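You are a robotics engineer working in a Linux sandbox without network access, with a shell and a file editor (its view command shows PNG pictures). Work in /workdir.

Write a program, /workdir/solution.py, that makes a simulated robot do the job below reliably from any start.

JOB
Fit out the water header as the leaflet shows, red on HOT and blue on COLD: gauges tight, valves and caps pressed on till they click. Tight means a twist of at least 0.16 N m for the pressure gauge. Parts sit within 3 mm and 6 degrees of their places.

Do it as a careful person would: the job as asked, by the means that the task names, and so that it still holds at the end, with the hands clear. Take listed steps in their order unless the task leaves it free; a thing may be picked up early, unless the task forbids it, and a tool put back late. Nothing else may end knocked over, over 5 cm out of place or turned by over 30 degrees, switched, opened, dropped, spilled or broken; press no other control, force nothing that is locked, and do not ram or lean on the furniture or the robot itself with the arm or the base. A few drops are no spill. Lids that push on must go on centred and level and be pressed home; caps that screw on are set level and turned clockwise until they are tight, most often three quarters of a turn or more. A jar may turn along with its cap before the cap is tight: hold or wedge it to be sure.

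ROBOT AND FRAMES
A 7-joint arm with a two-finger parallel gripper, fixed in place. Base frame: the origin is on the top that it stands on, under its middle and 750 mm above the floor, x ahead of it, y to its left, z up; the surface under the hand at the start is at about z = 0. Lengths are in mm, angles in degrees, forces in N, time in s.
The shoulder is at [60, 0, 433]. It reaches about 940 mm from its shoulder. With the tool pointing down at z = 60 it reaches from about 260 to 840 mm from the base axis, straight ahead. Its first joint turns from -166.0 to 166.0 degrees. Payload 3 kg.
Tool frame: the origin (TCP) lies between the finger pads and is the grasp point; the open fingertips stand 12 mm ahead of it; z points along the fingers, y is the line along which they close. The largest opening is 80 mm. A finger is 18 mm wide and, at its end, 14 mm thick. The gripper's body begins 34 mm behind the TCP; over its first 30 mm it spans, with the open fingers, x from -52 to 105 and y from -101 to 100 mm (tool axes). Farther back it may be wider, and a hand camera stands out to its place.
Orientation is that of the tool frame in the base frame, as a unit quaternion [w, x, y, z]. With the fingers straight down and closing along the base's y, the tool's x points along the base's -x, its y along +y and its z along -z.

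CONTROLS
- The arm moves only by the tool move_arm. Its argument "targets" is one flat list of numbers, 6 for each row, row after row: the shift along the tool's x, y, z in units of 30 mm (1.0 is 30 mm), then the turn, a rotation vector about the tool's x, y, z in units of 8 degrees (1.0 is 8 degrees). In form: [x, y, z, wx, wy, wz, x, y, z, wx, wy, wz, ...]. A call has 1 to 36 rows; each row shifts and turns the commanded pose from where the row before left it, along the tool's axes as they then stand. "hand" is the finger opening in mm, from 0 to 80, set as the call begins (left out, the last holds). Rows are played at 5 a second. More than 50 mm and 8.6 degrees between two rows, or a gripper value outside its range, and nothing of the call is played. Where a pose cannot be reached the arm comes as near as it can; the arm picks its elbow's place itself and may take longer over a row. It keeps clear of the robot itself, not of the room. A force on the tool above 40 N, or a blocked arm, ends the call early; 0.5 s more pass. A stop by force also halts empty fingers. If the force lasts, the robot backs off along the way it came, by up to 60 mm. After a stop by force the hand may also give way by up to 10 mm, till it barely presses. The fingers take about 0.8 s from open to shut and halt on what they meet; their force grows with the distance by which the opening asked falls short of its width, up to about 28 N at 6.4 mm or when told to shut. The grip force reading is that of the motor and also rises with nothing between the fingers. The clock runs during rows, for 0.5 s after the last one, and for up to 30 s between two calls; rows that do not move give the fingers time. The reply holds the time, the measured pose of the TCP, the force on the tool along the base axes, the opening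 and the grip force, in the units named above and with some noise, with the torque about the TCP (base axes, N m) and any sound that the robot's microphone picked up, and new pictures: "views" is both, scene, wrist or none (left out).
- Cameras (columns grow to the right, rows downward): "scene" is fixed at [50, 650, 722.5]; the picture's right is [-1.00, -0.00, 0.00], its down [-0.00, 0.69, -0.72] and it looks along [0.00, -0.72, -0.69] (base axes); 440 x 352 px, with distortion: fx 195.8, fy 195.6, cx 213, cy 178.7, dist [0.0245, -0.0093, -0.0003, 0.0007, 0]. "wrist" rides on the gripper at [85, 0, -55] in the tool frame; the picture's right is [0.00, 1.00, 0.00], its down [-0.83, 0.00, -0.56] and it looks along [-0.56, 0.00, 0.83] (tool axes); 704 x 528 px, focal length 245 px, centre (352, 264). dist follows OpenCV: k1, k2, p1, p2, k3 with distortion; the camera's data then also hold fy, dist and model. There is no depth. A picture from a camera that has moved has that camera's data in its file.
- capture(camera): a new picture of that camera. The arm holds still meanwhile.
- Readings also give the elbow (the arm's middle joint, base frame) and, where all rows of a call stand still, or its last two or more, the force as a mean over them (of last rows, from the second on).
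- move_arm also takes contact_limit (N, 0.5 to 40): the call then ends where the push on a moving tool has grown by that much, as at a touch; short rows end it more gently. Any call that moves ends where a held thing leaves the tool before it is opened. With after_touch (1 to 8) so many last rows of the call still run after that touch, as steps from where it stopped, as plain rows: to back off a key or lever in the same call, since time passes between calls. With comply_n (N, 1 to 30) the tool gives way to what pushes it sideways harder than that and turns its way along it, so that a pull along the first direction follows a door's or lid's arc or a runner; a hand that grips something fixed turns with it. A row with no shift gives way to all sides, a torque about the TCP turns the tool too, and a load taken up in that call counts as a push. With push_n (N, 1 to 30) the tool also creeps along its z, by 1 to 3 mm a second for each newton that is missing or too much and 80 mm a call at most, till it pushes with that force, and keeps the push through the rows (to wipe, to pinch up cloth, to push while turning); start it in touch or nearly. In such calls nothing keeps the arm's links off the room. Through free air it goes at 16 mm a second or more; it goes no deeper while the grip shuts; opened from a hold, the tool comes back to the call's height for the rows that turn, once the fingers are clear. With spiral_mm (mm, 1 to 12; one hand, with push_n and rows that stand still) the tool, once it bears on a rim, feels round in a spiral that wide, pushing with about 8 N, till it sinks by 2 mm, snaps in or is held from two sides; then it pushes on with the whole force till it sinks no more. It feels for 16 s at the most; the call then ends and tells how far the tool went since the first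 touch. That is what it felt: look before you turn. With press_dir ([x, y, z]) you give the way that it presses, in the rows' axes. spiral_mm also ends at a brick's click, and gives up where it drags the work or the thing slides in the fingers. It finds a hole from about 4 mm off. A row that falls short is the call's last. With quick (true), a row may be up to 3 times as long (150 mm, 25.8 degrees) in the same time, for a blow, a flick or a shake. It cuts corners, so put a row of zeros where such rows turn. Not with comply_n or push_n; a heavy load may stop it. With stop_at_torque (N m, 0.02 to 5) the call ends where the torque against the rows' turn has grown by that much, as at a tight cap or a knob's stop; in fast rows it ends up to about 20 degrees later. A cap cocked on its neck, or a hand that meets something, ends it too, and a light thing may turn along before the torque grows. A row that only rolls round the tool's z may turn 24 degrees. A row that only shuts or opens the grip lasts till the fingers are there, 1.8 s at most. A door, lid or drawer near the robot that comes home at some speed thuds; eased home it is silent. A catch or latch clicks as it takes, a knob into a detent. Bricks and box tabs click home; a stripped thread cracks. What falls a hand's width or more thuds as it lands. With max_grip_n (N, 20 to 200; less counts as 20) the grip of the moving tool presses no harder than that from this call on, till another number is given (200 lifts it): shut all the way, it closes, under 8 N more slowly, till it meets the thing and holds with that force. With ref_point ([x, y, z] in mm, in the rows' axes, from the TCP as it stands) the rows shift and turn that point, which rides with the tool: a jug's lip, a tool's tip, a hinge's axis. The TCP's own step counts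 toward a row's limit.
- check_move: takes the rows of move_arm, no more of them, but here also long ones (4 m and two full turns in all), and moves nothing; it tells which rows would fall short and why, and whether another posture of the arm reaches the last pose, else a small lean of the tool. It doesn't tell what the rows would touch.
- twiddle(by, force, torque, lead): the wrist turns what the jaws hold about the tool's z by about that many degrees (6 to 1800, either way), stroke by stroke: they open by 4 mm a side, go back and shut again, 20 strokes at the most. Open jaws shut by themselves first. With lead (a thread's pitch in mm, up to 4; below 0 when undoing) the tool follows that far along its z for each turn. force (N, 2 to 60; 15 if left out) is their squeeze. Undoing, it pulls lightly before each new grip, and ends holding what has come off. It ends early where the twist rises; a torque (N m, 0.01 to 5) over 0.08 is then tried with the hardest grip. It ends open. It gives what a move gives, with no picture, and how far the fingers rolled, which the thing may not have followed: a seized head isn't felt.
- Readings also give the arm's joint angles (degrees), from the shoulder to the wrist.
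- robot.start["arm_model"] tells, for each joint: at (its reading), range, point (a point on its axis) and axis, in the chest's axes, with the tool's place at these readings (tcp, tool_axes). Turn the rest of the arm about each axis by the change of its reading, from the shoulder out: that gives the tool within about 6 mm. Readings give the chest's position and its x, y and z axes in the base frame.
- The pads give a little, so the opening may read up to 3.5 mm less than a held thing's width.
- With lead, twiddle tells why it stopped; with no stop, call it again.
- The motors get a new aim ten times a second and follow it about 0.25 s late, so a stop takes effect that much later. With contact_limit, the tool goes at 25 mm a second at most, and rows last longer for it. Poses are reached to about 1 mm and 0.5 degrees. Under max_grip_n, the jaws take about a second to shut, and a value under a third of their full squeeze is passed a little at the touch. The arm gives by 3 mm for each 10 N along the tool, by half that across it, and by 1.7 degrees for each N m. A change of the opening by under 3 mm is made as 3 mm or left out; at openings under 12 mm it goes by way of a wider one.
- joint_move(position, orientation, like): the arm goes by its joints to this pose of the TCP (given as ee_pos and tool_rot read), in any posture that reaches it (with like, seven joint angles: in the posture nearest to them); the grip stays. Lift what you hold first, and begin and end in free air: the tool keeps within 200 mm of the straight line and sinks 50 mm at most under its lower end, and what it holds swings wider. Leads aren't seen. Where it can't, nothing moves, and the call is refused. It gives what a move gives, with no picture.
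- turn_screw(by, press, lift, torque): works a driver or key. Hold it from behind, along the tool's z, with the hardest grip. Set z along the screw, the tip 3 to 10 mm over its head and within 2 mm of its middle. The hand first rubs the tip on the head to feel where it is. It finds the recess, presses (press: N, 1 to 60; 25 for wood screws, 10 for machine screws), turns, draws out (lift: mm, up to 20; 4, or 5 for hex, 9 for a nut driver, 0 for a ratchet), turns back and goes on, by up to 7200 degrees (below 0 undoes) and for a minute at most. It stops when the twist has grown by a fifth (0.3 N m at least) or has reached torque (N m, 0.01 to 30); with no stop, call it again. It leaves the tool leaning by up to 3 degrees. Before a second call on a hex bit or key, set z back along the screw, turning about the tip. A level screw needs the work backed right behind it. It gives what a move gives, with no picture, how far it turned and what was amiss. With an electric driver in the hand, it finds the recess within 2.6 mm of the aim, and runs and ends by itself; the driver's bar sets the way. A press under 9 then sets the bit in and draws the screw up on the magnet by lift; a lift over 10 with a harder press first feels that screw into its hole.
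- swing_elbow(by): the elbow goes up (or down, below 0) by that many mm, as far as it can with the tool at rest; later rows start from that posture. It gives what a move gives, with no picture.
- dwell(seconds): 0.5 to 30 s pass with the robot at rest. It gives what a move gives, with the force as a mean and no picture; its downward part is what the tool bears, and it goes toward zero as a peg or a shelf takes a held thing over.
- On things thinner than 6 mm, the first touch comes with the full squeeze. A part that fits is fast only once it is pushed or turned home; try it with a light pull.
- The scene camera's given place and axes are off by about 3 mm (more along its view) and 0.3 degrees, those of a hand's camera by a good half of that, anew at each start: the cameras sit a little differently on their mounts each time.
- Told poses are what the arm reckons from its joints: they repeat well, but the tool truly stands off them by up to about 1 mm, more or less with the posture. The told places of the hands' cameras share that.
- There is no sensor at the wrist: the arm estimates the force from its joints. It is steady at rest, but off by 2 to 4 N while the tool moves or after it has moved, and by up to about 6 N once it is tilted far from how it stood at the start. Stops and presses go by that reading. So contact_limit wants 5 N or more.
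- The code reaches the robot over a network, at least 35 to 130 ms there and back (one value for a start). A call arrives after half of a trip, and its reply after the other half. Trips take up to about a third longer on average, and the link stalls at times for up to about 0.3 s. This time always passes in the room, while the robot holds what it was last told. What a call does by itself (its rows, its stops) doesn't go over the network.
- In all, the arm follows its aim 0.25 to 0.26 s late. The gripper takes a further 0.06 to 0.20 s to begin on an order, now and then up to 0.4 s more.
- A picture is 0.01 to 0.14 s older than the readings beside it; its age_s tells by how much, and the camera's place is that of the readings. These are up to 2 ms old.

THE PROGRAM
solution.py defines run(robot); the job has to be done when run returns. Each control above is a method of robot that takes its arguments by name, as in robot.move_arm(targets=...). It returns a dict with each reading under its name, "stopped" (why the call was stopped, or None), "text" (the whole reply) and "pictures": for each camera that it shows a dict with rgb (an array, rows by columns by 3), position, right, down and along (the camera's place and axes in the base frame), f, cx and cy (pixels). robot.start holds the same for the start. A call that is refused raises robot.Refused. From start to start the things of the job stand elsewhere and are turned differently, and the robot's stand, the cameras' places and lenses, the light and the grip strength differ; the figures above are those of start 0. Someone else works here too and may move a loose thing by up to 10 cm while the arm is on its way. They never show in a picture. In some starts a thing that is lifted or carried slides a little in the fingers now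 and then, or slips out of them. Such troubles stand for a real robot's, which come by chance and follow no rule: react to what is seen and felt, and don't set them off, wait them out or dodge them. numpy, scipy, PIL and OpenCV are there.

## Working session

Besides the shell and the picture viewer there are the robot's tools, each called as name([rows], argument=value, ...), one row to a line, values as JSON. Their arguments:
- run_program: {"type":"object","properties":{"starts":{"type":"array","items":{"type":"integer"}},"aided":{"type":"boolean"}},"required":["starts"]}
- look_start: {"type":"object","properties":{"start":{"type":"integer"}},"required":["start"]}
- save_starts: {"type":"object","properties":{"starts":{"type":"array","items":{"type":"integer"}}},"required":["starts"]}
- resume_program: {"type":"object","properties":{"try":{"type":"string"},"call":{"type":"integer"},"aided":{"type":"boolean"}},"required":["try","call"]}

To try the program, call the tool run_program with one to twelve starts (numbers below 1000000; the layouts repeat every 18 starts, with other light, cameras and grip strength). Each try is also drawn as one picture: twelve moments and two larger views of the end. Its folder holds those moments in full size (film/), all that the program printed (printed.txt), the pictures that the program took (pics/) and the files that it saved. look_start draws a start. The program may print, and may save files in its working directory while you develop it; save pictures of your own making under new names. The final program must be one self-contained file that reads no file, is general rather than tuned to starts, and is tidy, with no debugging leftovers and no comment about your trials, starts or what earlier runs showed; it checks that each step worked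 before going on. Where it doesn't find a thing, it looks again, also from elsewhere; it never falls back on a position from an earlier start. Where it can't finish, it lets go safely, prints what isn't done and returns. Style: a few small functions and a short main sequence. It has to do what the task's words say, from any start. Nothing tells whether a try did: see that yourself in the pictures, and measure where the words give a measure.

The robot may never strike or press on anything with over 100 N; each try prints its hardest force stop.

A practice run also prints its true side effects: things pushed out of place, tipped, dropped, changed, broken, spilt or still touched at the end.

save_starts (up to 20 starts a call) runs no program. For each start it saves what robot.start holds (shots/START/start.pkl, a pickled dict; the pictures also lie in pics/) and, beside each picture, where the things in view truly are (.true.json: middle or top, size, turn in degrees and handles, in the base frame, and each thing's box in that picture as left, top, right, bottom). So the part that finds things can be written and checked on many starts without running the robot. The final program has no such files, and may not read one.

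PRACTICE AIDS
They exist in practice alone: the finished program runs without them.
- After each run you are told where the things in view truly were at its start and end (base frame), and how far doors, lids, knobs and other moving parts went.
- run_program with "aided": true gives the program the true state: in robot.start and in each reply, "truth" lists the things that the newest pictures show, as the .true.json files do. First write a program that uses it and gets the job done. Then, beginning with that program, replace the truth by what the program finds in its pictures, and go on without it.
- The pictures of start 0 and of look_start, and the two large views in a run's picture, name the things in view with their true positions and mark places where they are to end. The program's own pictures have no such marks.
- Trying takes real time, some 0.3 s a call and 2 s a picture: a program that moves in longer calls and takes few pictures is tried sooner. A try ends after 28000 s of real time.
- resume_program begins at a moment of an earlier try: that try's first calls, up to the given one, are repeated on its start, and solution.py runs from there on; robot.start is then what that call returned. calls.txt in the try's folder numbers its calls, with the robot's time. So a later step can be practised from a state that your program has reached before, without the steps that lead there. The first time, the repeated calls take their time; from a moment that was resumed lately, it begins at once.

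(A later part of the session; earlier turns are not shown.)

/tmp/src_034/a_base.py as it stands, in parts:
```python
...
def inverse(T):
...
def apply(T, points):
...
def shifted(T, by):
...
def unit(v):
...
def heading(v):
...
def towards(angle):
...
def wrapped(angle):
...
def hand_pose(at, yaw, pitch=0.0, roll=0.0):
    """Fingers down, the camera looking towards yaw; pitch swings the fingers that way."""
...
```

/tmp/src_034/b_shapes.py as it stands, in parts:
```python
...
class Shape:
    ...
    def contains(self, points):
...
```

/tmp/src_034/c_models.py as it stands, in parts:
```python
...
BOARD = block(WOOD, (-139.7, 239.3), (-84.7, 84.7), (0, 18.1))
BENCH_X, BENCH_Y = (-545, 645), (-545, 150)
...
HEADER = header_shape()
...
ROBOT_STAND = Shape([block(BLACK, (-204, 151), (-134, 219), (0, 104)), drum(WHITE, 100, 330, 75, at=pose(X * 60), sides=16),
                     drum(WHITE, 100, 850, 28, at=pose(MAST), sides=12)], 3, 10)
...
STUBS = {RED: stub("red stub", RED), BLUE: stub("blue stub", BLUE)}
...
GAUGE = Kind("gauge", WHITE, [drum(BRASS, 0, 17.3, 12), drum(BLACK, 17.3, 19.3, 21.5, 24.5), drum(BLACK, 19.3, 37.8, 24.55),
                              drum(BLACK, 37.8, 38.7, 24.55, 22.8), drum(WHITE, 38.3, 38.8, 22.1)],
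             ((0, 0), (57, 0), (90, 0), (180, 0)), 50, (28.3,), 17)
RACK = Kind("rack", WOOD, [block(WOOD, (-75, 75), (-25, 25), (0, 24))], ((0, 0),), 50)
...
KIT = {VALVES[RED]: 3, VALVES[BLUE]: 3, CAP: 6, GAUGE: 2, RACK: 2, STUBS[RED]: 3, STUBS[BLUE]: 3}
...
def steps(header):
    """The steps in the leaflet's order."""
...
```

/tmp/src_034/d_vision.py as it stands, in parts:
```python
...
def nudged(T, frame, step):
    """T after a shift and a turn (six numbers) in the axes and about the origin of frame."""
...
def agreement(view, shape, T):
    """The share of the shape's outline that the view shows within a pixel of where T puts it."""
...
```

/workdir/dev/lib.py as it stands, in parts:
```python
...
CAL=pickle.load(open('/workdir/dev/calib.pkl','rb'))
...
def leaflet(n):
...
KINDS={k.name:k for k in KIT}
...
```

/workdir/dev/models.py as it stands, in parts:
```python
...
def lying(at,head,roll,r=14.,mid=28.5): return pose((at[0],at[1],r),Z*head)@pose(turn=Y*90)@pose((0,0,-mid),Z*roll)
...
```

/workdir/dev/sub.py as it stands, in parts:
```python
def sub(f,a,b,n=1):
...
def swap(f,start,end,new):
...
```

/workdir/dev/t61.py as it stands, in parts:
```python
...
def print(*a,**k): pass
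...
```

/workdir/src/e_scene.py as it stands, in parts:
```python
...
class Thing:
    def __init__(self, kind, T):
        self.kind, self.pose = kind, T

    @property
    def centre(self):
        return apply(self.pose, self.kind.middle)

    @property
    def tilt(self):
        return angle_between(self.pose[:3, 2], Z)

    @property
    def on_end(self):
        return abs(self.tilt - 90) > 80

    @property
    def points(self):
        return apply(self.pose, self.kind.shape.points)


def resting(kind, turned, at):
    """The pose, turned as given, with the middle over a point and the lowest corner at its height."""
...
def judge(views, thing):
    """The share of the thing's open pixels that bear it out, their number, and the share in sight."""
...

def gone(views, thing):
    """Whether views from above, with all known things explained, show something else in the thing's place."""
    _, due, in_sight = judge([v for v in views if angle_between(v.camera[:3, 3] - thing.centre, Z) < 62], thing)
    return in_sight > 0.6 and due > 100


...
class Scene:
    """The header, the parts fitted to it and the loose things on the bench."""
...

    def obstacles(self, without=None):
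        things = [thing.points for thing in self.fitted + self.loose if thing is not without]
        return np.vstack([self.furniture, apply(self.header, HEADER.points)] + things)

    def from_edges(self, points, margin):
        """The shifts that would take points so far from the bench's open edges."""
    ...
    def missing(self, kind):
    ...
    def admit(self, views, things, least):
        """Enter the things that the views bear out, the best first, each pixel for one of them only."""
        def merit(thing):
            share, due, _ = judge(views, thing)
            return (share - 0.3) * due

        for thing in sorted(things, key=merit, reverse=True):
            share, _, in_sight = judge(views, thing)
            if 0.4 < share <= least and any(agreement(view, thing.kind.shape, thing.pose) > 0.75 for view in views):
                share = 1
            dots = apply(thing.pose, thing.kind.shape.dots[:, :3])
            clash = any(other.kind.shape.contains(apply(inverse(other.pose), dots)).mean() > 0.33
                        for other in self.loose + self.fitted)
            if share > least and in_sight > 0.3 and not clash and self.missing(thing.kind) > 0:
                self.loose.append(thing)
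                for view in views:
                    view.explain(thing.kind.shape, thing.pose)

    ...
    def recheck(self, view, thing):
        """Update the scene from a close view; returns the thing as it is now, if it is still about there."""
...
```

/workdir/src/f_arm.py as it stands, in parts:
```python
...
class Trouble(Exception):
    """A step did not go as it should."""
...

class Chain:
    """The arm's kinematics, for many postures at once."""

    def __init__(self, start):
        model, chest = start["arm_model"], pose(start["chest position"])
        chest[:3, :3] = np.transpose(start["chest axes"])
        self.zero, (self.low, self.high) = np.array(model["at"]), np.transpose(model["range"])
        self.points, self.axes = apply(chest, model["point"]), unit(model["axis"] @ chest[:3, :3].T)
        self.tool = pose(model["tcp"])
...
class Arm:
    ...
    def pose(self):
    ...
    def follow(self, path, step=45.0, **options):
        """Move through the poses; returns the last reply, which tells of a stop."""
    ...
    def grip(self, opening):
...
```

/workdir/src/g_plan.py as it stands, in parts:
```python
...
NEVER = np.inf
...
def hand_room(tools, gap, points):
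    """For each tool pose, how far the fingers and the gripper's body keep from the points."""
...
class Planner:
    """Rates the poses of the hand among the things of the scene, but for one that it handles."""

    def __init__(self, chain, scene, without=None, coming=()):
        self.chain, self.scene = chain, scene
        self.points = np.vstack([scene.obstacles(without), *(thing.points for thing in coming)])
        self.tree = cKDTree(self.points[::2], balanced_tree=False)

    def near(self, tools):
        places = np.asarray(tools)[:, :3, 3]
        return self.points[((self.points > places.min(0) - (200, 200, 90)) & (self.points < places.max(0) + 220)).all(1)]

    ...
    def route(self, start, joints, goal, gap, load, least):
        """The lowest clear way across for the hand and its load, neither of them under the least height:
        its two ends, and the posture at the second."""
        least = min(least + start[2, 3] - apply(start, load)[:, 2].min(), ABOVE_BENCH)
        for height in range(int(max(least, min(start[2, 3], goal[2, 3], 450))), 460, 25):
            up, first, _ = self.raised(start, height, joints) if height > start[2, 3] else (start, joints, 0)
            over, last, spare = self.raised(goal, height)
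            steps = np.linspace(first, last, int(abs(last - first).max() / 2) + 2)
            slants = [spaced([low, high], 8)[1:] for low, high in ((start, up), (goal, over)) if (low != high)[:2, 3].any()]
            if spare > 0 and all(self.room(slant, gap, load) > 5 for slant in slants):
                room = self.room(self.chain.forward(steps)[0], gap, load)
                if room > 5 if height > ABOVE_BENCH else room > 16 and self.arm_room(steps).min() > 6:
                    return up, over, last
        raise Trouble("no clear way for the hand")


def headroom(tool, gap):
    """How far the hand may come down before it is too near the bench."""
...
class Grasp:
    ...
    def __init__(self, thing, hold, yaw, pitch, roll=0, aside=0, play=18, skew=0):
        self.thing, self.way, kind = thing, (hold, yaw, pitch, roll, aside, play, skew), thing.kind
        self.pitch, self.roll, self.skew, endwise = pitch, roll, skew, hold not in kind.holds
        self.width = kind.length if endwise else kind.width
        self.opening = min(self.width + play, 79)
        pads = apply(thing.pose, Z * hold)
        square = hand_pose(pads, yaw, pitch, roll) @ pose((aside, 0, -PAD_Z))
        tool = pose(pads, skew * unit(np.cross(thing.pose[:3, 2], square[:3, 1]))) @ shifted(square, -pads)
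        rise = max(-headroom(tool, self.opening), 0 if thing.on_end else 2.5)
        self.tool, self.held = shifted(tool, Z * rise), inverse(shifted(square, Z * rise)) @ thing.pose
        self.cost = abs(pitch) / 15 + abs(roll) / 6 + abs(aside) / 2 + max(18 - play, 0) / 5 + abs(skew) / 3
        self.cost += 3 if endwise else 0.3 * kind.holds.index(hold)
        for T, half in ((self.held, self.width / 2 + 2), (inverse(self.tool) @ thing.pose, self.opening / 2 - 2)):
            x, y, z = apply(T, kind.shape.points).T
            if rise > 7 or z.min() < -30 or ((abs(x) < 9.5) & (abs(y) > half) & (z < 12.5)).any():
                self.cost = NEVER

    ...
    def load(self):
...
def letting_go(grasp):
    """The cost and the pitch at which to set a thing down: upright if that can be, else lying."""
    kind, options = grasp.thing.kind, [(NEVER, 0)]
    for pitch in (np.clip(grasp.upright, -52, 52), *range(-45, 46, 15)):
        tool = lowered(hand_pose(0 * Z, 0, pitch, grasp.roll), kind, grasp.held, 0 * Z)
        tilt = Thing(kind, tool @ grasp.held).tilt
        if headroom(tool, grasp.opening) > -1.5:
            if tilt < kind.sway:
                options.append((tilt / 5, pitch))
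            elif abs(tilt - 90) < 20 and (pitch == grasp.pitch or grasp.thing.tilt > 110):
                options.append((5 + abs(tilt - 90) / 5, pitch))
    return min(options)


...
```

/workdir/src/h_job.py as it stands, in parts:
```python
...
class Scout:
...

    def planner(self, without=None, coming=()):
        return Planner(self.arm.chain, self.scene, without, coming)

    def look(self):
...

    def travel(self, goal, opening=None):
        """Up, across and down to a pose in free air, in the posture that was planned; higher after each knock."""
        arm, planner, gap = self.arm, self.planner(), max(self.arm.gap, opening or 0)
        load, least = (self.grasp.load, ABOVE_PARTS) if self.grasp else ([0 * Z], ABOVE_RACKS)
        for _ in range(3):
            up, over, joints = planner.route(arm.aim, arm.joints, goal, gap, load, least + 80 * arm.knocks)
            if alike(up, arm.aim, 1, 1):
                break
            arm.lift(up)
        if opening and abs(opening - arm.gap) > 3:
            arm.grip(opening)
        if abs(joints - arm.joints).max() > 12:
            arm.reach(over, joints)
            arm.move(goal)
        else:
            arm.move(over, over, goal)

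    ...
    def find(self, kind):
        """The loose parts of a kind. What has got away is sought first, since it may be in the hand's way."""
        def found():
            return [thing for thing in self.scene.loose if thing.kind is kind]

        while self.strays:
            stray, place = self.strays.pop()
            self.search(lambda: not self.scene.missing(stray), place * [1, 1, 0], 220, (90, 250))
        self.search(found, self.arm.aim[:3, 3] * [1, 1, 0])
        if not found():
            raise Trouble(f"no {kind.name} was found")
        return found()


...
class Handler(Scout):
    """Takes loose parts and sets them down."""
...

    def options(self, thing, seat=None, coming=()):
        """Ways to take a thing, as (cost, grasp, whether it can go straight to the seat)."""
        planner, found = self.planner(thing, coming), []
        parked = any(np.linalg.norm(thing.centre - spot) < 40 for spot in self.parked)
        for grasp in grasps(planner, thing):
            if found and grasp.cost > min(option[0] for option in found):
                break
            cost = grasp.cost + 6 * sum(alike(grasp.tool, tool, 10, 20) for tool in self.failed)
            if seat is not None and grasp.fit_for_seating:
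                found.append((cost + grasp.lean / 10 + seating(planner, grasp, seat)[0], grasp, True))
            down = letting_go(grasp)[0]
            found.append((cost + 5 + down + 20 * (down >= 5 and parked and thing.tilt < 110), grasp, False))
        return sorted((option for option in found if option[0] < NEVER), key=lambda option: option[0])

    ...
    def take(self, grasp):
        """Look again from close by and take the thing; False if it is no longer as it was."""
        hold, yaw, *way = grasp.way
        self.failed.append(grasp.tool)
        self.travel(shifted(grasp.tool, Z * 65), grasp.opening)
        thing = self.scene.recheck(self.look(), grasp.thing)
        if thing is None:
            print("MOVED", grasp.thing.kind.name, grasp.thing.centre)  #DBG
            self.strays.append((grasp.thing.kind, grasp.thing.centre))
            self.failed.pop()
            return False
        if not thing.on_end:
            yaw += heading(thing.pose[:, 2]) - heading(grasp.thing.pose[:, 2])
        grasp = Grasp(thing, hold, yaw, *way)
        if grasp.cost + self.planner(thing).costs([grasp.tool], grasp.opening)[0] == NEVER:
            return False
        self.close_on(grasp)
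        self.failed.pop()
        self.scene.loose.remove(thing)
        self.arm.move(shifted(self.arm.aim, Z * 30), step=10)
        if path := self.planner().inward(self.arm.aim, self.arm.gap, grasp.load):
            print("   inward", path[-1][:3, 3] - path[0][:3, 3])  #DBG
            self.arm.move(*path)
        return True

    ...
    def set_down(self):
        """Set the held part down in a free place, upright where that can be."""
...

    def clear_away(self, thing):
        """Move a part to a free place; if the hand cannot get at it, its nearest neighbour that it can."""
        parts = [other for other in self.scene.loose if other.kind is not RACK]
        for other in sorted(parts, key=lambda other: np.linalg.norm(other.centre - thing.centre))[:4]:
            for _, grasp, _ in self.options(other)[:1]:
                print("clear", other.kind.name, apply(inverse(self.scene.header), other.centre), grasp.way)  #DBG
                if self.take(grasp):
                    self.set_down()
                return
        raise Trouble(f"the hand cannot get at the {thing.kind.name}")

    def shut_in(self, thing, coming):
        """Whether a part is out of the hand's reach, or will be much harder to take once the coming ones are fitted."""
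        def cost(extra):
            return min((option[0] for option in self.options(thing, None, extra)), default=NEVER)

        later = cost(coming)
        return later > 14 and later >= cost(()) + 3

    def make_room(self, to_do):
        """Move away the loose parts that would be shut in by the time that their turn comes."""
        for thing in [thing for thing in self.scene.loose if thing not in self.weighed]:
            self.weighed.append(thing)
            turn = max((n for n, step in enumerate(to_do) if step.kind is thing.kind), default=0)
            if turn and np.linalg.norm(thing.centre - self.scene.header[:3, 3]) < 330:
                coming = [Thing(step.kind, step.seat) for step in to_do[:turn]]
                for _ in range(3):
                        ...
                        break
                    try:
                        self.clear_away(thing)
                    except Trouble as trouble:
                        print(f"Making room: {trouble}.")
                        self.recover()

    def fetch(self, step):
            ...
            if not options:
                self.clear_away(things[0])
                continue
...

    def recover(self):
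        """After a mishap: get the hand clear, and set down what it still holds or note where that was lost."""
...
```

```bash
cd /workdir && cp -r src /tmp/src_037 && cat dev/sub.py && cat > /tmp/e1.py <<'E'
exec(open('/workdir/dev/sub.py').read())
sub('e_scene.py','''            share, _, in_sight = judge(views, thing)
            if 0.4 < share <= least and any(agreement(view, thing.kind.shape, thing.pose) > 0.75 for view in views):
                share = 1
            dots = apply(thing.pose, thing.kind.shape.dots[:, :3])
            clash = any(other.kind.shape.contains(apply(inverse(other.pose), dots)).mean() > 0.33
                        for other in self.loose + self.fitted)
            if share > least and in_sight > 0.3 and not clash and self.missing(thing.kind) > 0:
''','''            dots = apply(thing.pose, thing.kind.shape.dots[:, :3])
            clash = any(other.kind.shape.contains(apply(inverse(other.pose), dots)).mean() > 0.33
                        for other in self.loose + self.fitted)
            if not clash and self.missing(thing.kind) > 0 and borne_out(views, thing, least):
''')
sub('e_scene.py','''def gone(views, thing):''','''def borne_out(views, thing, least):
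    """Whether the views show a thing, by the least share of its paints or by its edges.
    A gauge that has fallen over is as black as a shadow, so its edges have to show as well."""
    def edges():
        return max(agreement(view, thing.kind.shape, thing.pose) for view in views)

    share, _, in_sight = judge(views, thing)
    if share < 0.4 or in_sight < 0.3 or (thing.kind is GAUGE and thing.tilt > 10 and edges() < 0.35):
        return False
    return share > least or edges() > 0.75


def gone(views, thing):''')
sub('g_plan.py','''        rise = max(-headroom(tool, self.opening), 0 if thing.on_end else 2.5)
''','''        floor = apply(thing.pose, kind.corners)[:, 2].min()
        rise = max(floor * (floor > 10) - headroom(tool, self.opening), 0 if thing.on_end else 2.5)
''')
sub('g_plan.py','''    """The cost and the pitch at which to set a thing down: upright if that can be, else lying."""
    kind, options = grasp.thing.kind, [(NEVER, 0)]
''','''    """The cost and the pitch at which to set a thing down: upright if that can be, else lying, else as it was."""
    kind, options = grasp.thing.kind, [(14, grasp.pitch)]
''')
sub('f_arm.py','''class Chain:''','''class NoWay(Trouble):
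    """No straight way is clear for the hand."""


class Impasse(Trouble):
    """Trying the step again would not help."""


class Chain:''')
sub('g_plan.py','''raise Trouble("no clear way for the hand")''','''raise NoWay("no clear way for the hand")''')
sub('h_job.py','''    def travel(self, goal, opening=None):
        """Up, across''','''    def travel(self, goal, opening=None):
        """Go to a pose in free air. If no straight way is clear, swing in to it from a little short of it."""
        try:
            self.cross(goal, opening)
        except NoWay:
            shoulder = self.arm.chain.shoulder
            back = wrapped(heading(self.arm.aim[:3, 3] - shoulder) - heading(goal[:3, 3] - shoulder))
            print("VIA", back)  #DBG
            self.cross(nudged(goal, pose(shoulder), (0, 0, max(0, 300 - goal[2, 3]), 0, 0, np.clip(back / 2, -30, 30))), opening)
            self.cross(goal, opening)

    def cross(self, goal, opening):
        """Up, across''')
sub('h_job.py','''            raise Trouble(f"no {kind.name} was found")''','''            raise Impasse(f"no {kind.name} was found")''')
sub('h_job.py','''            except Trouble as trouble:
                print(f"The {step.name}: {trouble}.")
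                self.recover()
''','''            except Impasse:
                raise
            except Trouble as trouble:
                print(f"The {step.name}: {trouble}.")
                self.recover()
''')
sub('e_scene.py','''    def obstacles(self, without=None):
        things = [thing.points for thing in self.fitted + self.loose if thing is not without]''','''    def obstacles(self, without):
        things = [thing.points for thing in self.fitted + self.loose if thing not in without]''')
sub('g_plan.py','''    """Rates the poses of the hand among the things of the scene, but for one that it handles."""

    def __init__(self, chain, scene, without=None, coming=()):''','''    """Rates the poses of the hand among the things of the scene, without some and with others that are coming."""

    def __init__(self, chain, scene, without=(), coming=()):''')
sub('h_job.py','''    def planner(self, without=None, coming=()):''','''    def planner(self, without=(), coming=()):''')
sub('h_job.py','''    def options(self, thing, seat=None, coming=()):''','''    def options(self, thing, seat=None, without=(), coming=()):''')
sub('h_job.py','''self.planner(thing, coming), []''','''self.planner([thing, *without], coming), []''')
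sub('h_job.py','''self.planner(thing).costs''','''self.planner([thing]).costs''')
sub('h_job.py','''self.options(thing, None, extra)''','''self.options(thing, coming=extra)''')
swap('h_job.py','    def clear_away(self, thing):','    def shut_in(','''    def in_the_way(self, thing):
        """The parts that keep the hand from a thing."""
        parts = [other for other in self.scene.loose if other is not thing and other.kind is not RACK]
        for _, grasp, _ in self.options(thing, without=parts)[:1]:
            for part in parts:
                if hand_room([grasp.tool], grasp.opening, part.points).min() < 4:
                    yield part

    def clear_away(self, thing):
        """Move a part to a free place; if the hand cannot get at it, one that is in the way."""
        for other in itertools.chain([thing], self.in_the_way(thing)):
            for _, grasp, _ in self.options(other)[:1]:
                print("clear", other.kind.name, apply(inverse(self.scene.header), other.centre), grasp.way)  #DBG
                if self.take(grasp):
                    self.set_down()
                return
        raise Trouble(f"the hand cannot get at the {thing.kind.name}")

''')
E
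python3 /tmp/e1.py; cat dev/t19.py
```

```text
def sub(f,a,b,n=1):
    f='/workdir/src/'+f if '/' not in f else f
    s=open(f).read(); assert a in s,(f,a); open(f,'w').write(s.replace(a,b,n))
def swap(f,start,end,new):
    f='/workdir/src/'+f if '/' not in f else f
    s=open(f).read(); i=s.index(start); j=s.index(end,i+1) if end else len(s); open(f,'w').write(s[:i]+new+s[j:])
exec(open('/workdir/dev/lib.py').read())
import time
for n in eval(sys.argv[1]):
    f=f'/workdir/dev/things{n}.pkl'
    S=Scene(CAL[n][0],leaflet(n))
    if not os.path.exists(f):
        S.update(cviews(n,slice(1,10))); pickle.dump([(t.kind.name,t.pose) for t in S.loose],open(f,'wb'))
    K={k.name:k for k in KIT}; S.loose=[Thing(K[a],T) for a,T in pickle.load(open(f,'rb'))]
    C=Chain(pickle.load(open(f'/workdir/shots/{n}/start.pkl','rb')))
    h=Handler.__new__(Handler); h.scene=S; h.failed=[]; h.parked=[]; h.arm=type('A',(),{'chain':C})
    ST=steps(S.header)
    t0=time.time(); out=[]
    for t in S.loose:
        if t.kind is RACK: continue
        turn=max(i for i,s in enumerate(ST) if s.kind is t.kind)
        o=h.options(t,ST[turn].seat); later=h.options(t,None,[Thing(s.kind,s.seat) for s in ST[:turn]])
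        c=o[0][0]-(8 if t.tilt>45 else 0) if o else 99
        cl=later[0][0] if later else 99
        if c>6 or cl>14: out.append(f'{t.kind.name} h{apply(inverse(S.header),t.centre)[:2].round()} r{np.linalg.norm(t.centre[:2]-[60,0]):.0f}'+(f' c{o[0][0]:.0f} p{o[0][1].way[2]} w{o[0][1].width:.0f} {"D" if o[0][2] else ""}' if o else ' NONE')+f' L{cl:.0f}')
    print(n,len(S.loose),[t.centre[2].round() for t in S.loose if 'stub' in t.kind.name and t.centre[2]<44],round(time.time()-t0,1),' | '.join(out))
```

```bash
cd /workdir && cat > /tmp/e2.py <<'E'
exec(open('/workdir/dev/sub.py').read())
swap('h_job.py','    def in_the_way(self, thing):','    def shut_in(','''    def in_the_way(self, things):
        """The parts that keep the hand from these things."""
        for thing in things:
            parts = [other for other in self.scene.loose if other is not thing and other.kind is not RACK]
            for _, grasp, _ in self.options(thing, without=parts)[:1]:
                yield from (part for part in parts if hand_room([grasp.tool], grasp.opening, part.points).min() < 4)

    def clear_away(self, *things):
        """Move one of these parts to a free place; if the hand cannot get at any, one that is in the way."""
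        for part in itertools.chain(things, self.in_the_way(things)):
            for _, grasp, _ in self.options(part)[:1]:
                print("clear", part.kind.name, apply(inverse(self.scene.header), part.centre), grasp.way)  #DBG
                if self.take(grasp):
                    self.set_down()
                return
        raise Trouble(f"the hand cannot get at the {things[0].kind.name}")

''')
sub('h_job.py','self.clear_away(things[0])','self.clear_away(*things)')
sub('/workdir/dev/t19.py','h.options(t,None,[','h.options(t,None,(),[')
E
python3 /tmp/e2.py; cat > dev/t83.py <<'E'
exec(open('/workdir/dev/lib.py').read())
import time,collections
rng=np.random.default_rng(int(sys.argv[1])); stat=collections.Counter(); bad=[]
t0=time.time()
while time.time()-t0<float(sys.argv[2]):
    n=rng.integers(18); S=Scene(CAL[n][0],leaflet(n))
    S.loose=[Thing(KINDS[a],T) for a,T in pickle.load(open(f'/workdir/dev/things{n}.pkl','rb'))]
    C=Chain(pickle.load(open(f'/workdir/shots/{n}/start.pkl','rb')))
    h=Handler.__new__(Handler); h.scene=S; h.failed=[]; h.parked=[]; h.arm=type('A',(),{'chain':C})
    ST=steps(S.header); k=rng.choice(20,p=np.r_[[2]*2,[2]*6,[1]*12]/28)
    for s in ST[:k+1]:
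        c=[t for t in S.loose if t.kind is s.kind]; t=c[rng.integers(len(c))]; S.loose.remove(t)
    S.fitted=[Thing(s.kind,s.seat) for s in ST[:k]]; kind=t.kind
    tree=cKDTree(S.obstacles(()))
    u=rng.uniform(0,1)**2*(rng.random()<0.5); origin=t.centre*(1-u)+u*ST[k].seat[:3,3]
    for _ in range(100):
        at=origin*[1,1,0]+towards(rng.uniform(0,360))*min(130,rng.exponential(45))
        hp=apply(inverse(S.header),at)
        if not(BENCH_X[0]<hp[0]<BENCH_X[1] and BENCH_Y[0]<hp[1]<BENCH_Y[1]): continue
        if BOARD.corners[:,0].min()<hp[0]<BOARD.corners[:,0].max() and abs(hp[1])<84: at[2]=18.1
        lying=[s for s in kind.stances if s[0]%180]
        tilt,roll=lying[rng.integers(len(lying))] if rng.random()<0.8 else kind.stances[rng.integers(len(kind.stances))]
        if kind in STUBS.values(): tilt=90
        d=Thing(kind,resting(kind,pose(turn=Z*rng.uniform(0,360))@pose(turn=Y*tilt)@pose(turn=Z*roll),at))
        pts=d.points; pts=pts[pts[:,2]>at[2]+3]
        if tree.query(pts)[0].min()>2.5 and not HEADER.contains(apply(inverse(S.header),pts)).any() and not ROBOT_STAND.contains(pts).any(): break
    else: continue
    S.loose.append(d); o=h.options(d,ST[k].seat)
    res='ok' if o else 'block' if any(h.options(p) for p in h.in_the_way([d])) else 'NONE'
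    stat[kind.name.split()[-1],res]+=1
    if res=='NONE': print(n,k,kind.name,hp.round(),round(at[2]),tilt,round(heading((inverse(S.header)@d.pose)[:,2])),'r',round(np.linalg.norm(at[:2]-[60,0])),flush=True); bad.append((n,k,kind.name,d.pose,[(t.kind.name,t.pose) for t in S.loose]))
print(sorted(stat.items())); pickle.dump(bad,open(f'/workdir/dev/bad{sys.argv[1]}.pkl','wb'))
E
export OMP_NUM_THREADS=1; (python3 dev/t83.py 1 400 > /tmp/a1.txt 2>&1 &  python3 dev/t83.py 2 400 > /tmp/a2.txt 2>&1; wait); cat /tmp/a1.txt /tmp/a2.txt
```

```text
8 18 cap [  51. -249.    0.] 0 90 -161 r 139
Traceback (most recent call last):
  File "/workdir/dev/t83.py", line 12, in <module>
    c=[t for t in S.loose if t.kind is s.kind]; t=c[rng.integers(len(c))]; S.loose.remove(t)
                                                    ~~~~~~~~~~~~^^^^^^^^
  File "numpy/random/_generator.pyx", line 677, in numpy.random._generator.Generator.integers
  File "numpy/random/_bounded_integers.pyx", line 1334, in numpy.random._bounded_integers._rand_int64
ValueError: high <= 0
Traceback (most recent call last):
  File "/workdir/dev/t83.py", line 12, in <module>
    c=[t for t in S.loose if t.kind is s.kind]; t=c[rng.integers(len(c))]; S.loose.remove(t)
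                                                    ~~~~~~~~~~~~^^^^^^^^
  File "numpy/random/_generator.pyx", line 677, in numpy.random._generator.Generator.integers
  File "numpy/random/_bounded_integers.pyx", line 1334, in numpy.random._bounded_integers._rand_int64
ValueError: high <= 0
```

```bash
cd /workdir && python3 - <<'E'
exec(open('/workdir/dev/sub.py').read())
sub('/workdir/dev/t83.py',"    for s in ST[:k+1]:\n","    if any(S.missing(x) for x in KIT): continue\n    for s in ST[:k+1]:\n")
import pickle
print([len(pickle.load(open(f'/workdir/dev/things{n}.pkl','rb'))) for n in range(18)])
E
export OMP_NUM_THREADS=1; (python3 dev/t83.py 1 400 > /tmp/a1.txt 2>&1 &  python3 dev/t83.py 2 400 > /tmp/a2.txt 2>&1; wait); cat /tmp/a1.txt /tmp/a2.txt
```

```text
[22, 22, 22, 22, 22, 22, 22, 22, 22, 21, 22, 22, 22, 20, 22, 22, 22, 21]
8 18 cap [  51. -249.    0.] 0 90 -161 r 139
8 15 cap [ -55. -112.    0.] 0 90 -28 r 309
8 15 cap [15.  2.  0.] 18 90 -156 r 391
0 10 red stub [-41.   7.   0.] 18 90 158 r 374
10 14 cap [-111.   -7.    0.] 18 90 75 r 429
1 9 red stub [-128. -215.    0.] 0 90 -43 r 185
1 12 blue stub [271. -56.   0.] 0 90 58 r 548
16 10 red stub [-131.    3.    0.] 18 90 -19 r 351
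7 8 red stub [-159.   46.    0.] 0 90 94 r 435
8 15 cap [-34. -77.   0.] 18 90 162 r 331
0 16 cap [18.  3.  0.] 18 90 121 r 392
11 11 blue stub [209. 115.   0.] 0 90 176 r 631
3 13 blue stub [222.  15.   0.] 18 90 -102 r 582
0 15 cap [-111.    8.    0.] 18 90 128 r 359
8 19 cap [ 53. -83.   0.] 18 180 136 r 301
3 11 blue stub [-28. -14.   0.] 18 90 178 r 441
6 12 blue stub [269. -13.   0.] 0 90 78 r 539
10 16 cap [62. -8.  0.] 18 90 25 r 375
2 5 blue valve [-80. -82.   0.] 18 90 7 r 338
7 19 cap [-84. -78.   0.] 18 90 -28 r 343
12 4 red valve [-107.   -4.    0.] 18 90 -24 r 376
10 17 cap [ 185. -102.    0.] 0 90 175 r 292
12 9 red stub [-96.  77.   0.] 18 90 -16 r 458
0 6 blue valve [93. 81.  0.] 18 90 176 r 497
1 11 blue stub [ -59. -119.    0.] 0 90 1 r 295
11 4 red valve [71. -1.  0.] 18 90 175 r 458
10 9 red stub [-232.  -18.    0.] 0 90 23 r 492
15 11 blue stub [68. -2.  0.] 18 90 6 r 436
12 7 blue valve [160.   3.   0.] 18 90 165 r 463
10 13 blue stub [312. -89.   0.] 0 90 -177 r 361
16 10 red stub [-73.   5.   0.] 18 90 158 r 354
2 13 blue stub [145. -81.   0.] 18 90 -170 r 333
12 12 blue stub [358. -22.   0.] 0 90 -161 r 581
14 13 blue stub [114.  -6.   0.] 18 90 23 r 506
14 8 red stub [-8. 98.  0.] 0 90 -3 r 534
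8 17 cap [-23. -76.   0.] 18 90 -154 r 327
2 4 red valve [-70.  -4.   0.] 18 90 -158 r 409
5 10 red stub [-35.  -7.   0.] 18 90 168 r 362
3 12 blue stub [207.  -3.   0.] 18 90 -37 r 558
7 9 red stub [-53.   4.   0.] 18 90 -23 r 431
8 17 cap [ -63. -110.    0.] 0 90 10 r 315
8 13 blue stub [116.  -8.   0.] 18 90 -1 r 372
10 12 blue stub [ 84. -72.   0.] 18 90 -2 r 309
14 11 blue stub [121.  11.   0.] 18 90 171 r 524
1 10 red stub [-102.  -66.    0.] 18 90 177 r 336
4 10 red stub [-227.   -3.    0.] 0 90 -17 r 396
5 12 blue stub [325. -52.   0.] 0 90 5 r 566
3 11 blue stub [-53.  -4.   0.] 18 90 2 r 445
8 12 blue stub [375. -45.   0.] 0 90 -10 r 434
11 10 red stub [-260.  -76.    0.] 0 90 -19 r 337
1 9 red stub [-190.  -82.    0.] 0 90 -25 r 318
8 6 blue valve [-8. -8.  0.] 18 90 -180 r 387
8 13 blue stub [350.  14.   0.] 0 90 174 r 467
10 10 red stub [-137.  -17.    0.] 18 90 -108 r 434
0 10 red stub [-130.  -62.    0.] 18 90 -73 r 287
16 13 blue stub [235.  15.   0.] 18 90 75 r 499
8 13 blue stub [187.  -7.   0.] 18 90 160 r 383
1 17 cap [-120.   -1.    0.] 18 90 -174 r 398
8 14 cap [ 55. -75.   0.] 18 90 97 r 308
15 9 red stub [-237.   -8.    0.] 0 90 1 r 382
15 12 blue stub [150.  -7.   0.] 18 90 161 r 479
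6 10 red stub [-94.  -1.   0.] 18 90 20 r 397
2 14 cap [-40.   1.   0.] 18 90 32 r 407
6 14 cap [132. -79.   0.] 18 90 -7 r 399
2 4 red valve [59.  4.  0.] 18 90 170 r 401
3 12 blue stub [311.  -5.   0.] 0 90 178 r 627
7 4 red valve [ 61. -76.   0.] 18 90 13 r 434
16 11 blue stub [303.  35.   0.] 0 90 172 r 561
0 9 red stub [11. -8.  0.] 18 90 -12 r 379
14 13 blue stub [121.  10.   0.] 18 90 179 r 524
8 15 cap [ 50. -81.   0.] 18 90 4 r 303
6 18 cap [152.  83.   0.] 18 90 132 r 546
16 15 cap [ 14. -11.   0.] 18 90 97 r 358
16 9 red stub [82. 73.  0.] 18 90 -172 r 461
8 11 blue stub [62.  0.  0.] 18 90 -165 r 382
6 6 blue valve [41. -6.  0.] 18 90 -163 r 419
4 0 gauge [-243. -218.    0.] 0 90 -63 r 181
[(('cap', 'NONE'), 20), (('cap', 'block'), 1), (('cap', 'ok'), 114), (('gauge', 'NONE'), 1), (('gauge', 'ok'), 87), (('stub', 'NONE'), 46), (('stub', 'block'), 3), (('stub', 'ok'), 98), (('valve', 'NONE'), 10), (('valve', 'block'), 1), (('valve', 'ok'), 278)]
12 10 red stub [21. 82.  0.] 18 90 170 r 478
16 3 red valve [13. -4.  0.] 18 90 26 r 364
14 18 cap [ 20. -75.   0.] 18 90 -10 r 394
2 7 blue valve [194.  -4.   0.] 18 90 -164 r 421
0 5 blue valve [31. -5.  0.] 18 90 -173 r 391
6 11 blue stub [193.   1.   0.] 18 90 -160 r 499
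10 18 cap [40. -5.  0.] 18 90 138 r 380
10 7 blue valve [ 40. -82.   0.] 18 90 7 r 305
4 13 blue stub [314.  37.   0.] 0 90 -5 r 718
8 10 red stub [-96.  -2.   0.] 18 90 -26 r 424
11 11 blue stub [128. -10.   0.] 18 90 4 r 482
7 10 red stub [-228.   -2.    0.] 0 90 176 r 378
4 0 gauge [507. -27.   0.] 0 90 90 r 850
4 13 blue stub [303.   1.   0.] 0 90 7 r 689
5 8 red stub [-131.   21.    0.] 18 90 121 r 370
4 9 red stub [-112.   11.    0.] 18 90 -31 r 435
14 17 cap [ 52. -76.   0.] 18 90 -137 r 413
6 12 blue stub [ 26. -84.   0.] 18 90 -5 r 341
6 14 cap [13.  3.  0.] 18 90 179 r 418
7 3 red valve [ 38. 122.   0.] 0 90 -21 r 578
15 14 cap [125.   3.   0.] 18 90 -161 r 471
8 4 red valve [42.  2.  0.] 18 90 -22 r 386
5 10 red stub [-69.  81.   0.] 18 90 -1 r 438
14 11 blue stub [233.  66.   0.] 18 90 -79 r 639
7 10 red stub [-137.   98.    0.] 0 90 -150 r 491
10 12 blue stub [ 9. -9.  0.] 18 90 -12 r 383
16 3 red valve [20. -7.  0.] 18 90 -5 r 363
12 3 red valve [33.  2.  0.] 18 90 170 r 405
7 9 red stub [-161.   22.    0.] 0 90 -79 r 411
12 4 red valve [50.  3.  0.] 18 90 -175 r 411
14 10 red stub [-222.   12.    0.] 0 90 -8 r 409
4 12 blue stub [124.  78.   0.] 18 90 3 r 610
0 18 cap [-90.  -5.   0.] 18 90 2 r 350
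8 1 gauge [17. -0.  0.] 18 90 -180 r 388
6 14 cap [-108. -119.    0.] 0 90 157 r 278
1 16 cap [ 94. 106.   0.] 0 90 -17 r 563
4 1 gauge [498.  40.   0.] 0 57 -19 r 874
5 16 cap [73. -5.  0.] 18 90 23 r 413
6 9 red stub [-229.  107.    0.] 0 90 12 r 519
2 18 cap [-164.   68.    0.] 0 90 -105 r 509
1 19 cap [ -9. -71.   0.] 18 90 -171 r 358
4 11 blue stub [16.  1.  0.] 18 90 148 r 484
6 17 cap [162. -76.   0.] 18 90 166 r 421
3 12 blue stub [185.  16.   0.] 18 90 -3 r 560
11 0 gauge [-216. -164.    0.] 0 57 -16 r 240
10 15 cap [-3.  4.  0.] 18 180 -165 r 399
3 8 red stub [-120. -102.    0.] 0 90 -20 r 339
10 9 red stub [-135.  -14.    0.] 18 90 -90 r 436
0 11 blue stub [266. -50.   0.] 0 90 -115 r 518
11 8 red stub [-255.  -64.    0.] 0 90 0 r 347
6 10 red stub [-272.  -17.    0.] 0 90 180 r 414
11 10 red stub [-164.  -54.    0.] 0 90 90 r 343
5 9 red stub [-152.  -54.    0.] 0 90 -91 r 294
5 13 blue stub [254. -27.   0.] 0 90 -93 r 522
14 9 red stub [-71.  81.   0.] 18 90 0 r 497
6 8 red stub [-106.    6.    0.] 18 90 148 r 404
2 17 cap [258.  40.   0.] 0 90 -136 r 488
3 15 cap [-76.   6.   0.] 18 90 -97 r 451
7 13 blue stub [322. -60.   0.] 0 90 165 r 655
2 18 cap [  32. -138.    0.] 0 90 158 r 259
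0 17 cap [-121.   -2.    0.] 18 90 141 r 348
11 13 blue stub [387.   8.   0.] 0 90 -166 r 680
14 8 red stub [-58.  -1.   0.] 18 90 171 r 423
10 16 cap [-17.   9.   0.] 18 90 115 r 407
1 10 red stub [-170.  -92.    0.] 0 90 -21 r 305
8 16 cap [  55. -105.    0.] 0 90 50 r 279
16 9 red stub [-124.    1.    0.] 18 90 -31 r 349
11 9 red stub [-259.  -61.    0.] 0 90 -38 r 351
[(('cap', 'NONE'), 19), (('cap', 'ok'), 122), (('gauge', 'NONE'), 4), (('gauge', 'block'), 1), (('gauge', 'ok'), 97), (('stub', 'NONE'), 36), (('stub', 'block'), 3), (('stub', 'ok'), 112), (('valve', 'NONE'), 9), (('valve', 'block'), 4), (('valve', 'ok'), 314)]
```

```bash
cd /workdir && cat > /tmp/e3.py <<'E'
exec(open('/workdir/dev/sub.py').read())
sub('g_plan.py','''        floor = apply(thing.pose, kind.corners)[:, 2].min()
        rise = max(floor * (floor > 10) - headroom''','''        rise = max(thing.floor - headroom''')
sub('e_scene.py','''    @property
    def points(self):
        return apply(self.pose, self.kind.shape.points)
''','''    @property
    def points(self):
        return apply(self.pose, self.kind.shape.points)

    @property
    def floor(self):
        """The height of what it rests on."""
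        lowest = apply(self.pose, self.kind.corners)[:, 2].min()
        return lowest if lowest > 10 else 0.0
''')
s=open('/workdir/src/g_plan.py').read()
s+='''

def slides(planner, thing):
    """The shifts by which a thing can slide without meeting anything, those that leave it freest first."""
    core, found = thing.centre + 0.7 * (apply(thing.pose, thing.kind.shape.dots[:, :3]) - thing.centre), []
    for way in map(towards, heading(thing.pose[:, 2]) + np.arange(0, 360, 15)):
        for by in np.outer(np.arange(10, 151, 10), way):
            room = planner.tree.query(core + by)[0]
            if room.min() < 2 or planner.scene.from_edges(thing.centre + by, 40).any():
                break
            found.append((np.linalg.norm(by) / 12 - np.minimum(room, 60).mean(), by))
    return [by for _, by in sorted(found, key=lambda slide: slide[0]) if np.linalg.norm(by) > 25]


def pusher(planner, thing, by):
    """The first and last pose of the shut hand that pushes a thing along by a shift, or None."""
    way, starts, costs = unit(by), [], []
    behind = thing.centre + way * (((thing.points - thing.centre) @ way).min() - 19)
    for yaw, pitch, aside in itertools.product(range(0, 360, 30), range(-45, 46, 15), (0, -5, 5)):
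        tool = hand_pose(behind + aside * np.cross(Z, way), heading(way) + yaw, pitch) @ pose(-Z * 12)
        starts.append(shifted(tool, Z * (thing.floor - headroom(tool, 0))))
        costs.append(abs(pitch) / 15 + abs(aside) / 2 + 4 * (yaw % 90 > 0))
    starts, costs = np.array(starts), np.where(hand_room(starts, 0, thing.points).min(0) > 2, costs, NEVER)
    for shift in (0 * by, Z * 30, *np.linspace(by, by / 8, 8)):
        if (clear := costs < NEVER).any():
            costs[clear] += planner.costs(pose(shift) @ starts[clear], 0) / 5
    return (starts[costs.argmin()], shifted(starts[costs.argmin()], by)) if costs.min() < NEVER else None
'''
open('/workdir/src/g_plan.py','w').write(s)
E
python3 /tmp/e3.py; cat > dev/t84.py <<'E'
exec(open('/workdir/dev/lib.py').read())
import time,collections
stat=collections.Counter()
for n,k,name,T,loose in pickle.load(open(f'/workdir/dev/bad{sys.argv[1]}.pkl','rb')):
    S=Scene(CAL[n][0],leaflet(n)); S.loose=[Thing(KINDS[a],T) for a,T in loose]; d=S.loose[-1]
    C=Chain(pickle.load(open(f'/workdir/shots/{n}/start.pkl','rb')))
    h=Handler.__new__(Handler); h.scene=S; h.failed=[]; h.parked=[]; h.arm=type('A',(),{'chain':C})
    ST=steps(S.header); S.fitted=[Thing(s.kind,s.seat) for s in ST[:k]]
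    S.loose=[t for t in S.loose if t is d or t.kind is not d.kind]
    t0=time.time(); pl=h.planner([d]); res='none'; tried=0; SL=slides(pl,d)
    if h.options(d): res='direct'
    else:
      for by in SL[:int(sys.argv[2])]:
        tried+=1; p=pusher(pl,d,by)
        if p:
            res='push'
            if h.options(Thing(d.kind,shifted(d.pose,by)),without=[d]): res='good'; break
    stat['board' if d.floor else 'bench',res]+=1
    print(n,k,name,apply(inverse(S.header),d.centre).round(),res,tried,len(SL),round(time.time()-t0,1),flush=True)
print(sorted(stat.items()))
E
export OMP_NUM_THREADS=1; (python3 dev/t84.py 1 60 > /tmp/a1.txt 2>&1 &  python3 dev/t84.py 2 60 > /tmp/a2.txt 2>&1; wait); grep -v direct /tmp/a1.txt | awk '{printf "%s | ", $0} END {print ""}'; tail -n1 /tmp/a1.txt /tmp/a2.txt
```

```text
Still running in the background as job /tmp/bash_jobs.1000/af53615d8832 (pid 8737).
```

```bash
sleep 60; cat /tmp/a1.txt | awk '{printf "%s | ", $0} END {print ""}'; tail -n1 /tmp/a2.txt
```

```text
8 18 cap [  51. -249.   13.] good 52 208 9.9 | 8 15 cap [ -55. -112.   13.] good 1 119 3.1 | 8 15 cap [15.  2. 31.] none 50 50 14.6 | 0 10 red stub [-41.   7.  26.] none 37 37 11.1 | 10 14 cap [-111.   -7.   31.] push 45 45 26.2 | 1 9 red stub [-128. -215.    8.] good 17 176 11.8 | 1 12 blue stub [271. -56.   8.] good 1 68 1.6 | 16 10 red stub [-131.    3.   26.] good 45 68 15.7 | 7 8 red stub [-159.   46.    8.] good 2 31 1.8 | 8 15 cap [-34. -77.  31.] none 60 137 16.3 | 0 16 cap [18.  3. 31.] none 45 45 14.1 | 11 11 blue stub [209. 115.   8.] push 45 45 10.5 | 3 13 blue stub [222.  15.  26.] none 25 25 6.6 | 0 15 cap [-111.    8.   31.] good 3 113 2.3 | 8 19 cap [ 53. -83.  32.] none 60 176 17.0 | 3 11 blue stub [-28. -14.  26.] none 60 71 16.9 | 6 12 blue stub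 [269. -13.   8.] good 1 63 1.5 | 10 16 cap [62. -8. 31.] none 47 47 13.1 | 2 5 blue valve [-80. -82.  32.] none 60 163 14.4 | 7 19 cap [-84. -78.  31.] good 39 183 11.0 | 12 4 red valve [-107.   -4.   32.] push 39 39 11.7 | 10 17 cap [ 185. -102.   13.] good 1 154 2.0 | 12 9 red stub [-96.  77.  26.] none 60 94 18.4 | 0 6 blue valve [93. 81. 32.] none 60 119 15.8 | 1 11 blue stub [ -59. -119.    8.] push 53 53 32.6 | 11 4 red valve [71. -1. 32.] none 44 44 10.9 | 10 9 red stub [-232.  -18.    8.] push 14 14 17.5 | 15 11 blue stub [68. -2. 26.] none 58 58 15.0 | 12 7 blue valve [160.   3.  32.] push 40 40 12.3 | 10 13 blue stub [312. -89.   8.] push 14 14 17.1 | 16 10 red stub [-73.   5.  26.] push 42 42 15.0 | 2 13 blue stub [145. -81.  26.] push 60 117 22.4 | 12 12 blue stub [358. -22.   8.] push 11 11 13.3 | 14 13 blue stub [114.  -6.  26.] none 39 39 10.8 | 14 8 red stub [-8. 98.  8.] none 60 85 13.8 | 8 17 cap [-23. -76.  31.] none 60 145 12.5 | 2 4 red valve [-70.  -4.  32.] none 30 30 7.4 | 5 10 red stub [-35.  -7.  26.] none 51 51 14.8 | 3 12 blue stub [207.  -3.  26.] push 31 31 15.1 | 7 9 red stub [-53.   4.  26.] none 41 41 10.8 | 8 17 cap [ -63. -110.   13.] good 1 100 2.0 | 8 13 blue stub [116.  -8.  26.] none 60 62 12.8 | 10 12 blue stub [ 84. -72.  26.] none 60 124 15.1 | 14 11 blue stub [121.  11.  26.] none 57 57 15.6 | 1 10 red stub [-102.  -66.   26.] push 50 50 23.6 | 4 10 red stub [-227.   -3.    8.] good 13 15 13.3 | 5 12 blue stub [325. -52.   8.] good 1 156 1.1 | 3 11 blue stub [-53.  -4.  26.] push 60 71 16.7 | 8 12 blue stub [375. -45.   8.] good 1 180 1.2 | 11 10 red stub [-260.  -76.    8.] push 23 23 28.1 | 
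5 13 blue stub [254. -27.   8.] good 4 52 1.7
```

```bash
kill -- -$(cat /tmp/bash_jobs.1000/af53615d8832/pid); cd /workdir && cat > /tmp/e4.py <<'E'
exec(open('/workdir/dev/sub.py').read())
swap('g_plan.py','def slides(planner',None,'''def behind(planner, thing, way):
    """The best poses of the shut hand right behind a thing that is to be pushed some way, and their costs."""
    tip, tools, costs = thing.centre + way * (((thing.points - thing.centre) @ way).min() - 19), [], []
    for yaw, pitch, aside in itertools.product(range(0, 360, 30), range(-45, 46, 15), (0, -5, 5)):
        tool = hand_pose(tip + aside * np.cross(Z, way), heading(way) + yaw, pitch) @ pose(-Z * 12)
        tools.append(shifted(tool, Z * (thing.floor - headroom(tool, 0))))
        costs.append(abs(pitch) / 15 + abs(aside) / 2 + 4 * (yaw % 90 > 0))
    costs = np.where(hand_room(tools, 0, thing.points).min(0) > 2, costs + planner.costs(tools, 0), NEVER)
    best = np.argsort(costs)[:min(30, (costs < NEVER).sum())]
    return np.array(tools)[best], costs[best]


def pushes(planner, thing):
    """Ways to push a thing along, as (the hand's first pose, the shift), those that leave it freest first."""
    core, found = thing.centre + 0.7 * (apply(thing.pose, thing.kind.shape.dots[:, :3]) - thing.centre), []
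    for way in map(towards, heading(thing.pose[:, 2]) + np.arange(0, 360, 15)):
        tools, costs = behind(planner, thing, way)
        for length in range(10, 151, 10):
            by = way * length
            room = planner.tree.query(core + by)[0]
            if costs.min(initial=NEVER) == NEVER or room.min() < 2 or planner.scene.from_edges(thing.centre + by, 40).any():
                break
            costs = np.maximum(costs, planner.costs(pose(by) @ tools, 0))
            if length > 20 and costs.min() < NEVER:
                found.append((costs.min() + length / 12 - np.minimum(room, 60).mean(), tools[costs.argmin()], by))
    return [push[1:] for push in sorted(found, key=lambda push: push[0])]
''')
swap('h_job.py','    def clear_away(self, *things):','    def shut_in(','''    def push_out(self, thing):
        """With the shut fingers, push a part out of a cramped place, if that can be to where the hand can take it."""
        ways = pushes(self.planner([thing]), thing)
        if not ways:
            raise Trouble(f"the hand cannot get at the {thing.kind.name}")
        tool, by = next((way for way in ways[:40] if self.options(Thing(thing.kind, shifted(thing.pose, way[1])),
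                                                                  without=[thing])), ways[0])
        print("PUSH", thing.kind.name, apply(inverse(self.scene.header), thing.centre), by @ self.scene.header[:3, :3], len(ways))  #DBG
        self.travel(shifted(tool, Z * 65), 40)
        seen = self.scene.recheck(self.look(), thing)
        if seen:
            tool = shifted(tool, (seen.centre - thing.centre) * [1, 1, 0])
            self.arm.grip(0)
            self.scene.loose.remove(seen)
            if not self.arm.follow([tool], step=5, contact_limit=8)["stopped"]:
                self.arm.follow([shifted(tool, by)], step=5, contact_limit=8)
            self.rise(65)
        self.strays.append((thing.kind, thing.centre + by))

    def clear_away(self, *things):
        """Move one of these parts to a free place; if the hand cannot get at any, one that is in the way."""
        for part in itertools.chain(things, self.in_the_way(things)):
            for _, grasp, _ in self.options(part)[:1]:
                print("clear", part.kind.name, apply(inverse(self.scene.header), part.centre), grasp.way)  #DBG
                if self.take(grasp):
                    self.set_down()
                return
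        self.push_out(things[0])

''')
swap('/workdir/dev/t84.py','    t0=time.time()','    stat[','''    t0=time.time(); res='none'; tried=0; SL=[]
    if h.options(d): res='direct'
    else:
      for rep in range(3):
        pl=h.planner([d]); SL=pushes(pl,d)
        if not SL: break
        res='push'; tried+=1
        w=next((w for w in SL[:40] if h.options(Thing(d.kind,shifted(d.pose,w[1])),without=[d])),None)
        if w is not None: res='good'; break
        d.pose=shifted(d.pose,SL[0][1])
        if any(h.options(p) for p in h.in_the_way([d])): res='good+'; break
''')
sub('/workdir/dev/t84.py',"    ST=steps","    if d.floor and len(sys.argv)>2: continue\n    ST=steps")
E
python3 /tmp/e4.py; export OMP_NUM_THREADS=1; (timeout 560 python3 dev/t84.py 1 b > /tmp/a1.txt 2>&1 &  timeout 560 python3 dev/t84.py 2 b > /tmp/a2.txt 2>&1; wait); cat /tmp/a1.txt /tmp/a2.txt| awk '{printf "%s | ", $0} END {print ""}'
```

```text
8 18 cap [  51. -249.   13.] good 1 37 8.3 | 8 15 cap [ -55. -112.   13.] good 1 53 11.7 | 1 9 red stub [-128. -215.    8.] good 1 93 22.4 | 1 12 blue stub [271. -56.   8.] good 1 59 10.0 | 7 8 red stub [-159.   46.    8.] good 1 7 6.5 | 11 11 blue stub [181. 125.   8.] push 1 0 13.1 | 6 12 blue stub [269. -13.   8.] good 1 63 11.1 | 10 17 cap [ 185. -102.   13.] good 1 110 12.7 | 1 11 blue stub [  -9. -118.    8.] good 2 45 35.0 | 10 9 red stub [-255.  -36.    8.] push 3 14 55.2 | 10 13 blue stub [337. -72.   8.] push 3 14 63.3 | 12 12 blue stub [329. -17.   8.] push 3 11 51.6 | 14 8 red stub [-8. 98.  8.] none 0 0 7.3 | 8 17 cap [ -63. -110.   13.] good 1 58 11.2 | 4 10 red stub [-227.   -3.    8.] good 1 15 16.4 | 5 12 blue stub [325. -52.   8.] good 1 156 11.5 | 8 12 blue stub [375. -45.   8.] good 1 180 16.2 | 11 10 red stub [-231.  -62.    8.]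 push 3 19 61.5 | 1 9 red stub [-173. -106.    8.] push 3 8 39.0 | 8 13 blue stub [328.  10.   8.] push 3 13 49.6 | 15 9 red stub [-237.   -8.    8.] good 1 18 20.7 | 4 13 blue stub [342.  51.   8.] push 3 13 52.8 | 7 10 red stub [-256.    8.    8.] good 2 14 30.9 | 4 0 gauge [507. -27.  25.] good 1 34 39.7 | 4 13 blue stub [303.   1.   8.] good 1 90 11.4 | 7 3 red valve [ 95. 139.  14.] push 2 0 29.2 | 7 10 red stub [-137.   98.    8.] none 0 0 6.7 | 7 9 red stub [-161.   22.    8.] good 1 9 9.5 | 14 10 red stub [-235.   -6.    8.] push 3 15 65.8 | 6 14 cap [-108. -119.   13.] good 1 13 6.6 | 1 16 cap [ 94. 106.  13.] none 0 0 8.1 | 4 1 gauge [492.  70.  21.] push 1 0 14.8 | 6 9 red stub [-229.  107.    8.] good 1 49 8.1 | 2 18 cap [-164.   68.   13.] good 1 23 9.4 | 11 0 gauge [-216. -164.   21.] none 0 0 5.2 | 3 8 red stub [ -73. -118.    8.] good 2 7 25.1 | 0 11 blue stub [266. -50.   8.] good 1 101 12.9 | 11 8 red stub [-229.  -79.    8.] push 3 8 39.5 | 6 10 red stub [-272.  -17.    8.] good 1 20 22.1 | 11 10 red stub [-164.  -54.    8.] good 1 64 9.7 | 5 9 red stub [-152.  -54.    8.] good 1 8 7.4 | 5 13 blue stub [254. -27.   8.] good 1 34 6.8 | 2 17 cap [258.  40.  13.] good 1 21 6.1 | 7 13 blue stub [301. -39.   8.] good 2 14 34.5 | 2 18 cap [  32. -138.   13.] good 1 7 12.8 | 11 13 blue stub [387.   8.   8.] good 1 168 13.9 | 1 10 red stub [-151. -116.    8.] push 3 5 37.4 | 8 16 cap [  85. -102.   13.] good 2 2 23.6 | 
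```

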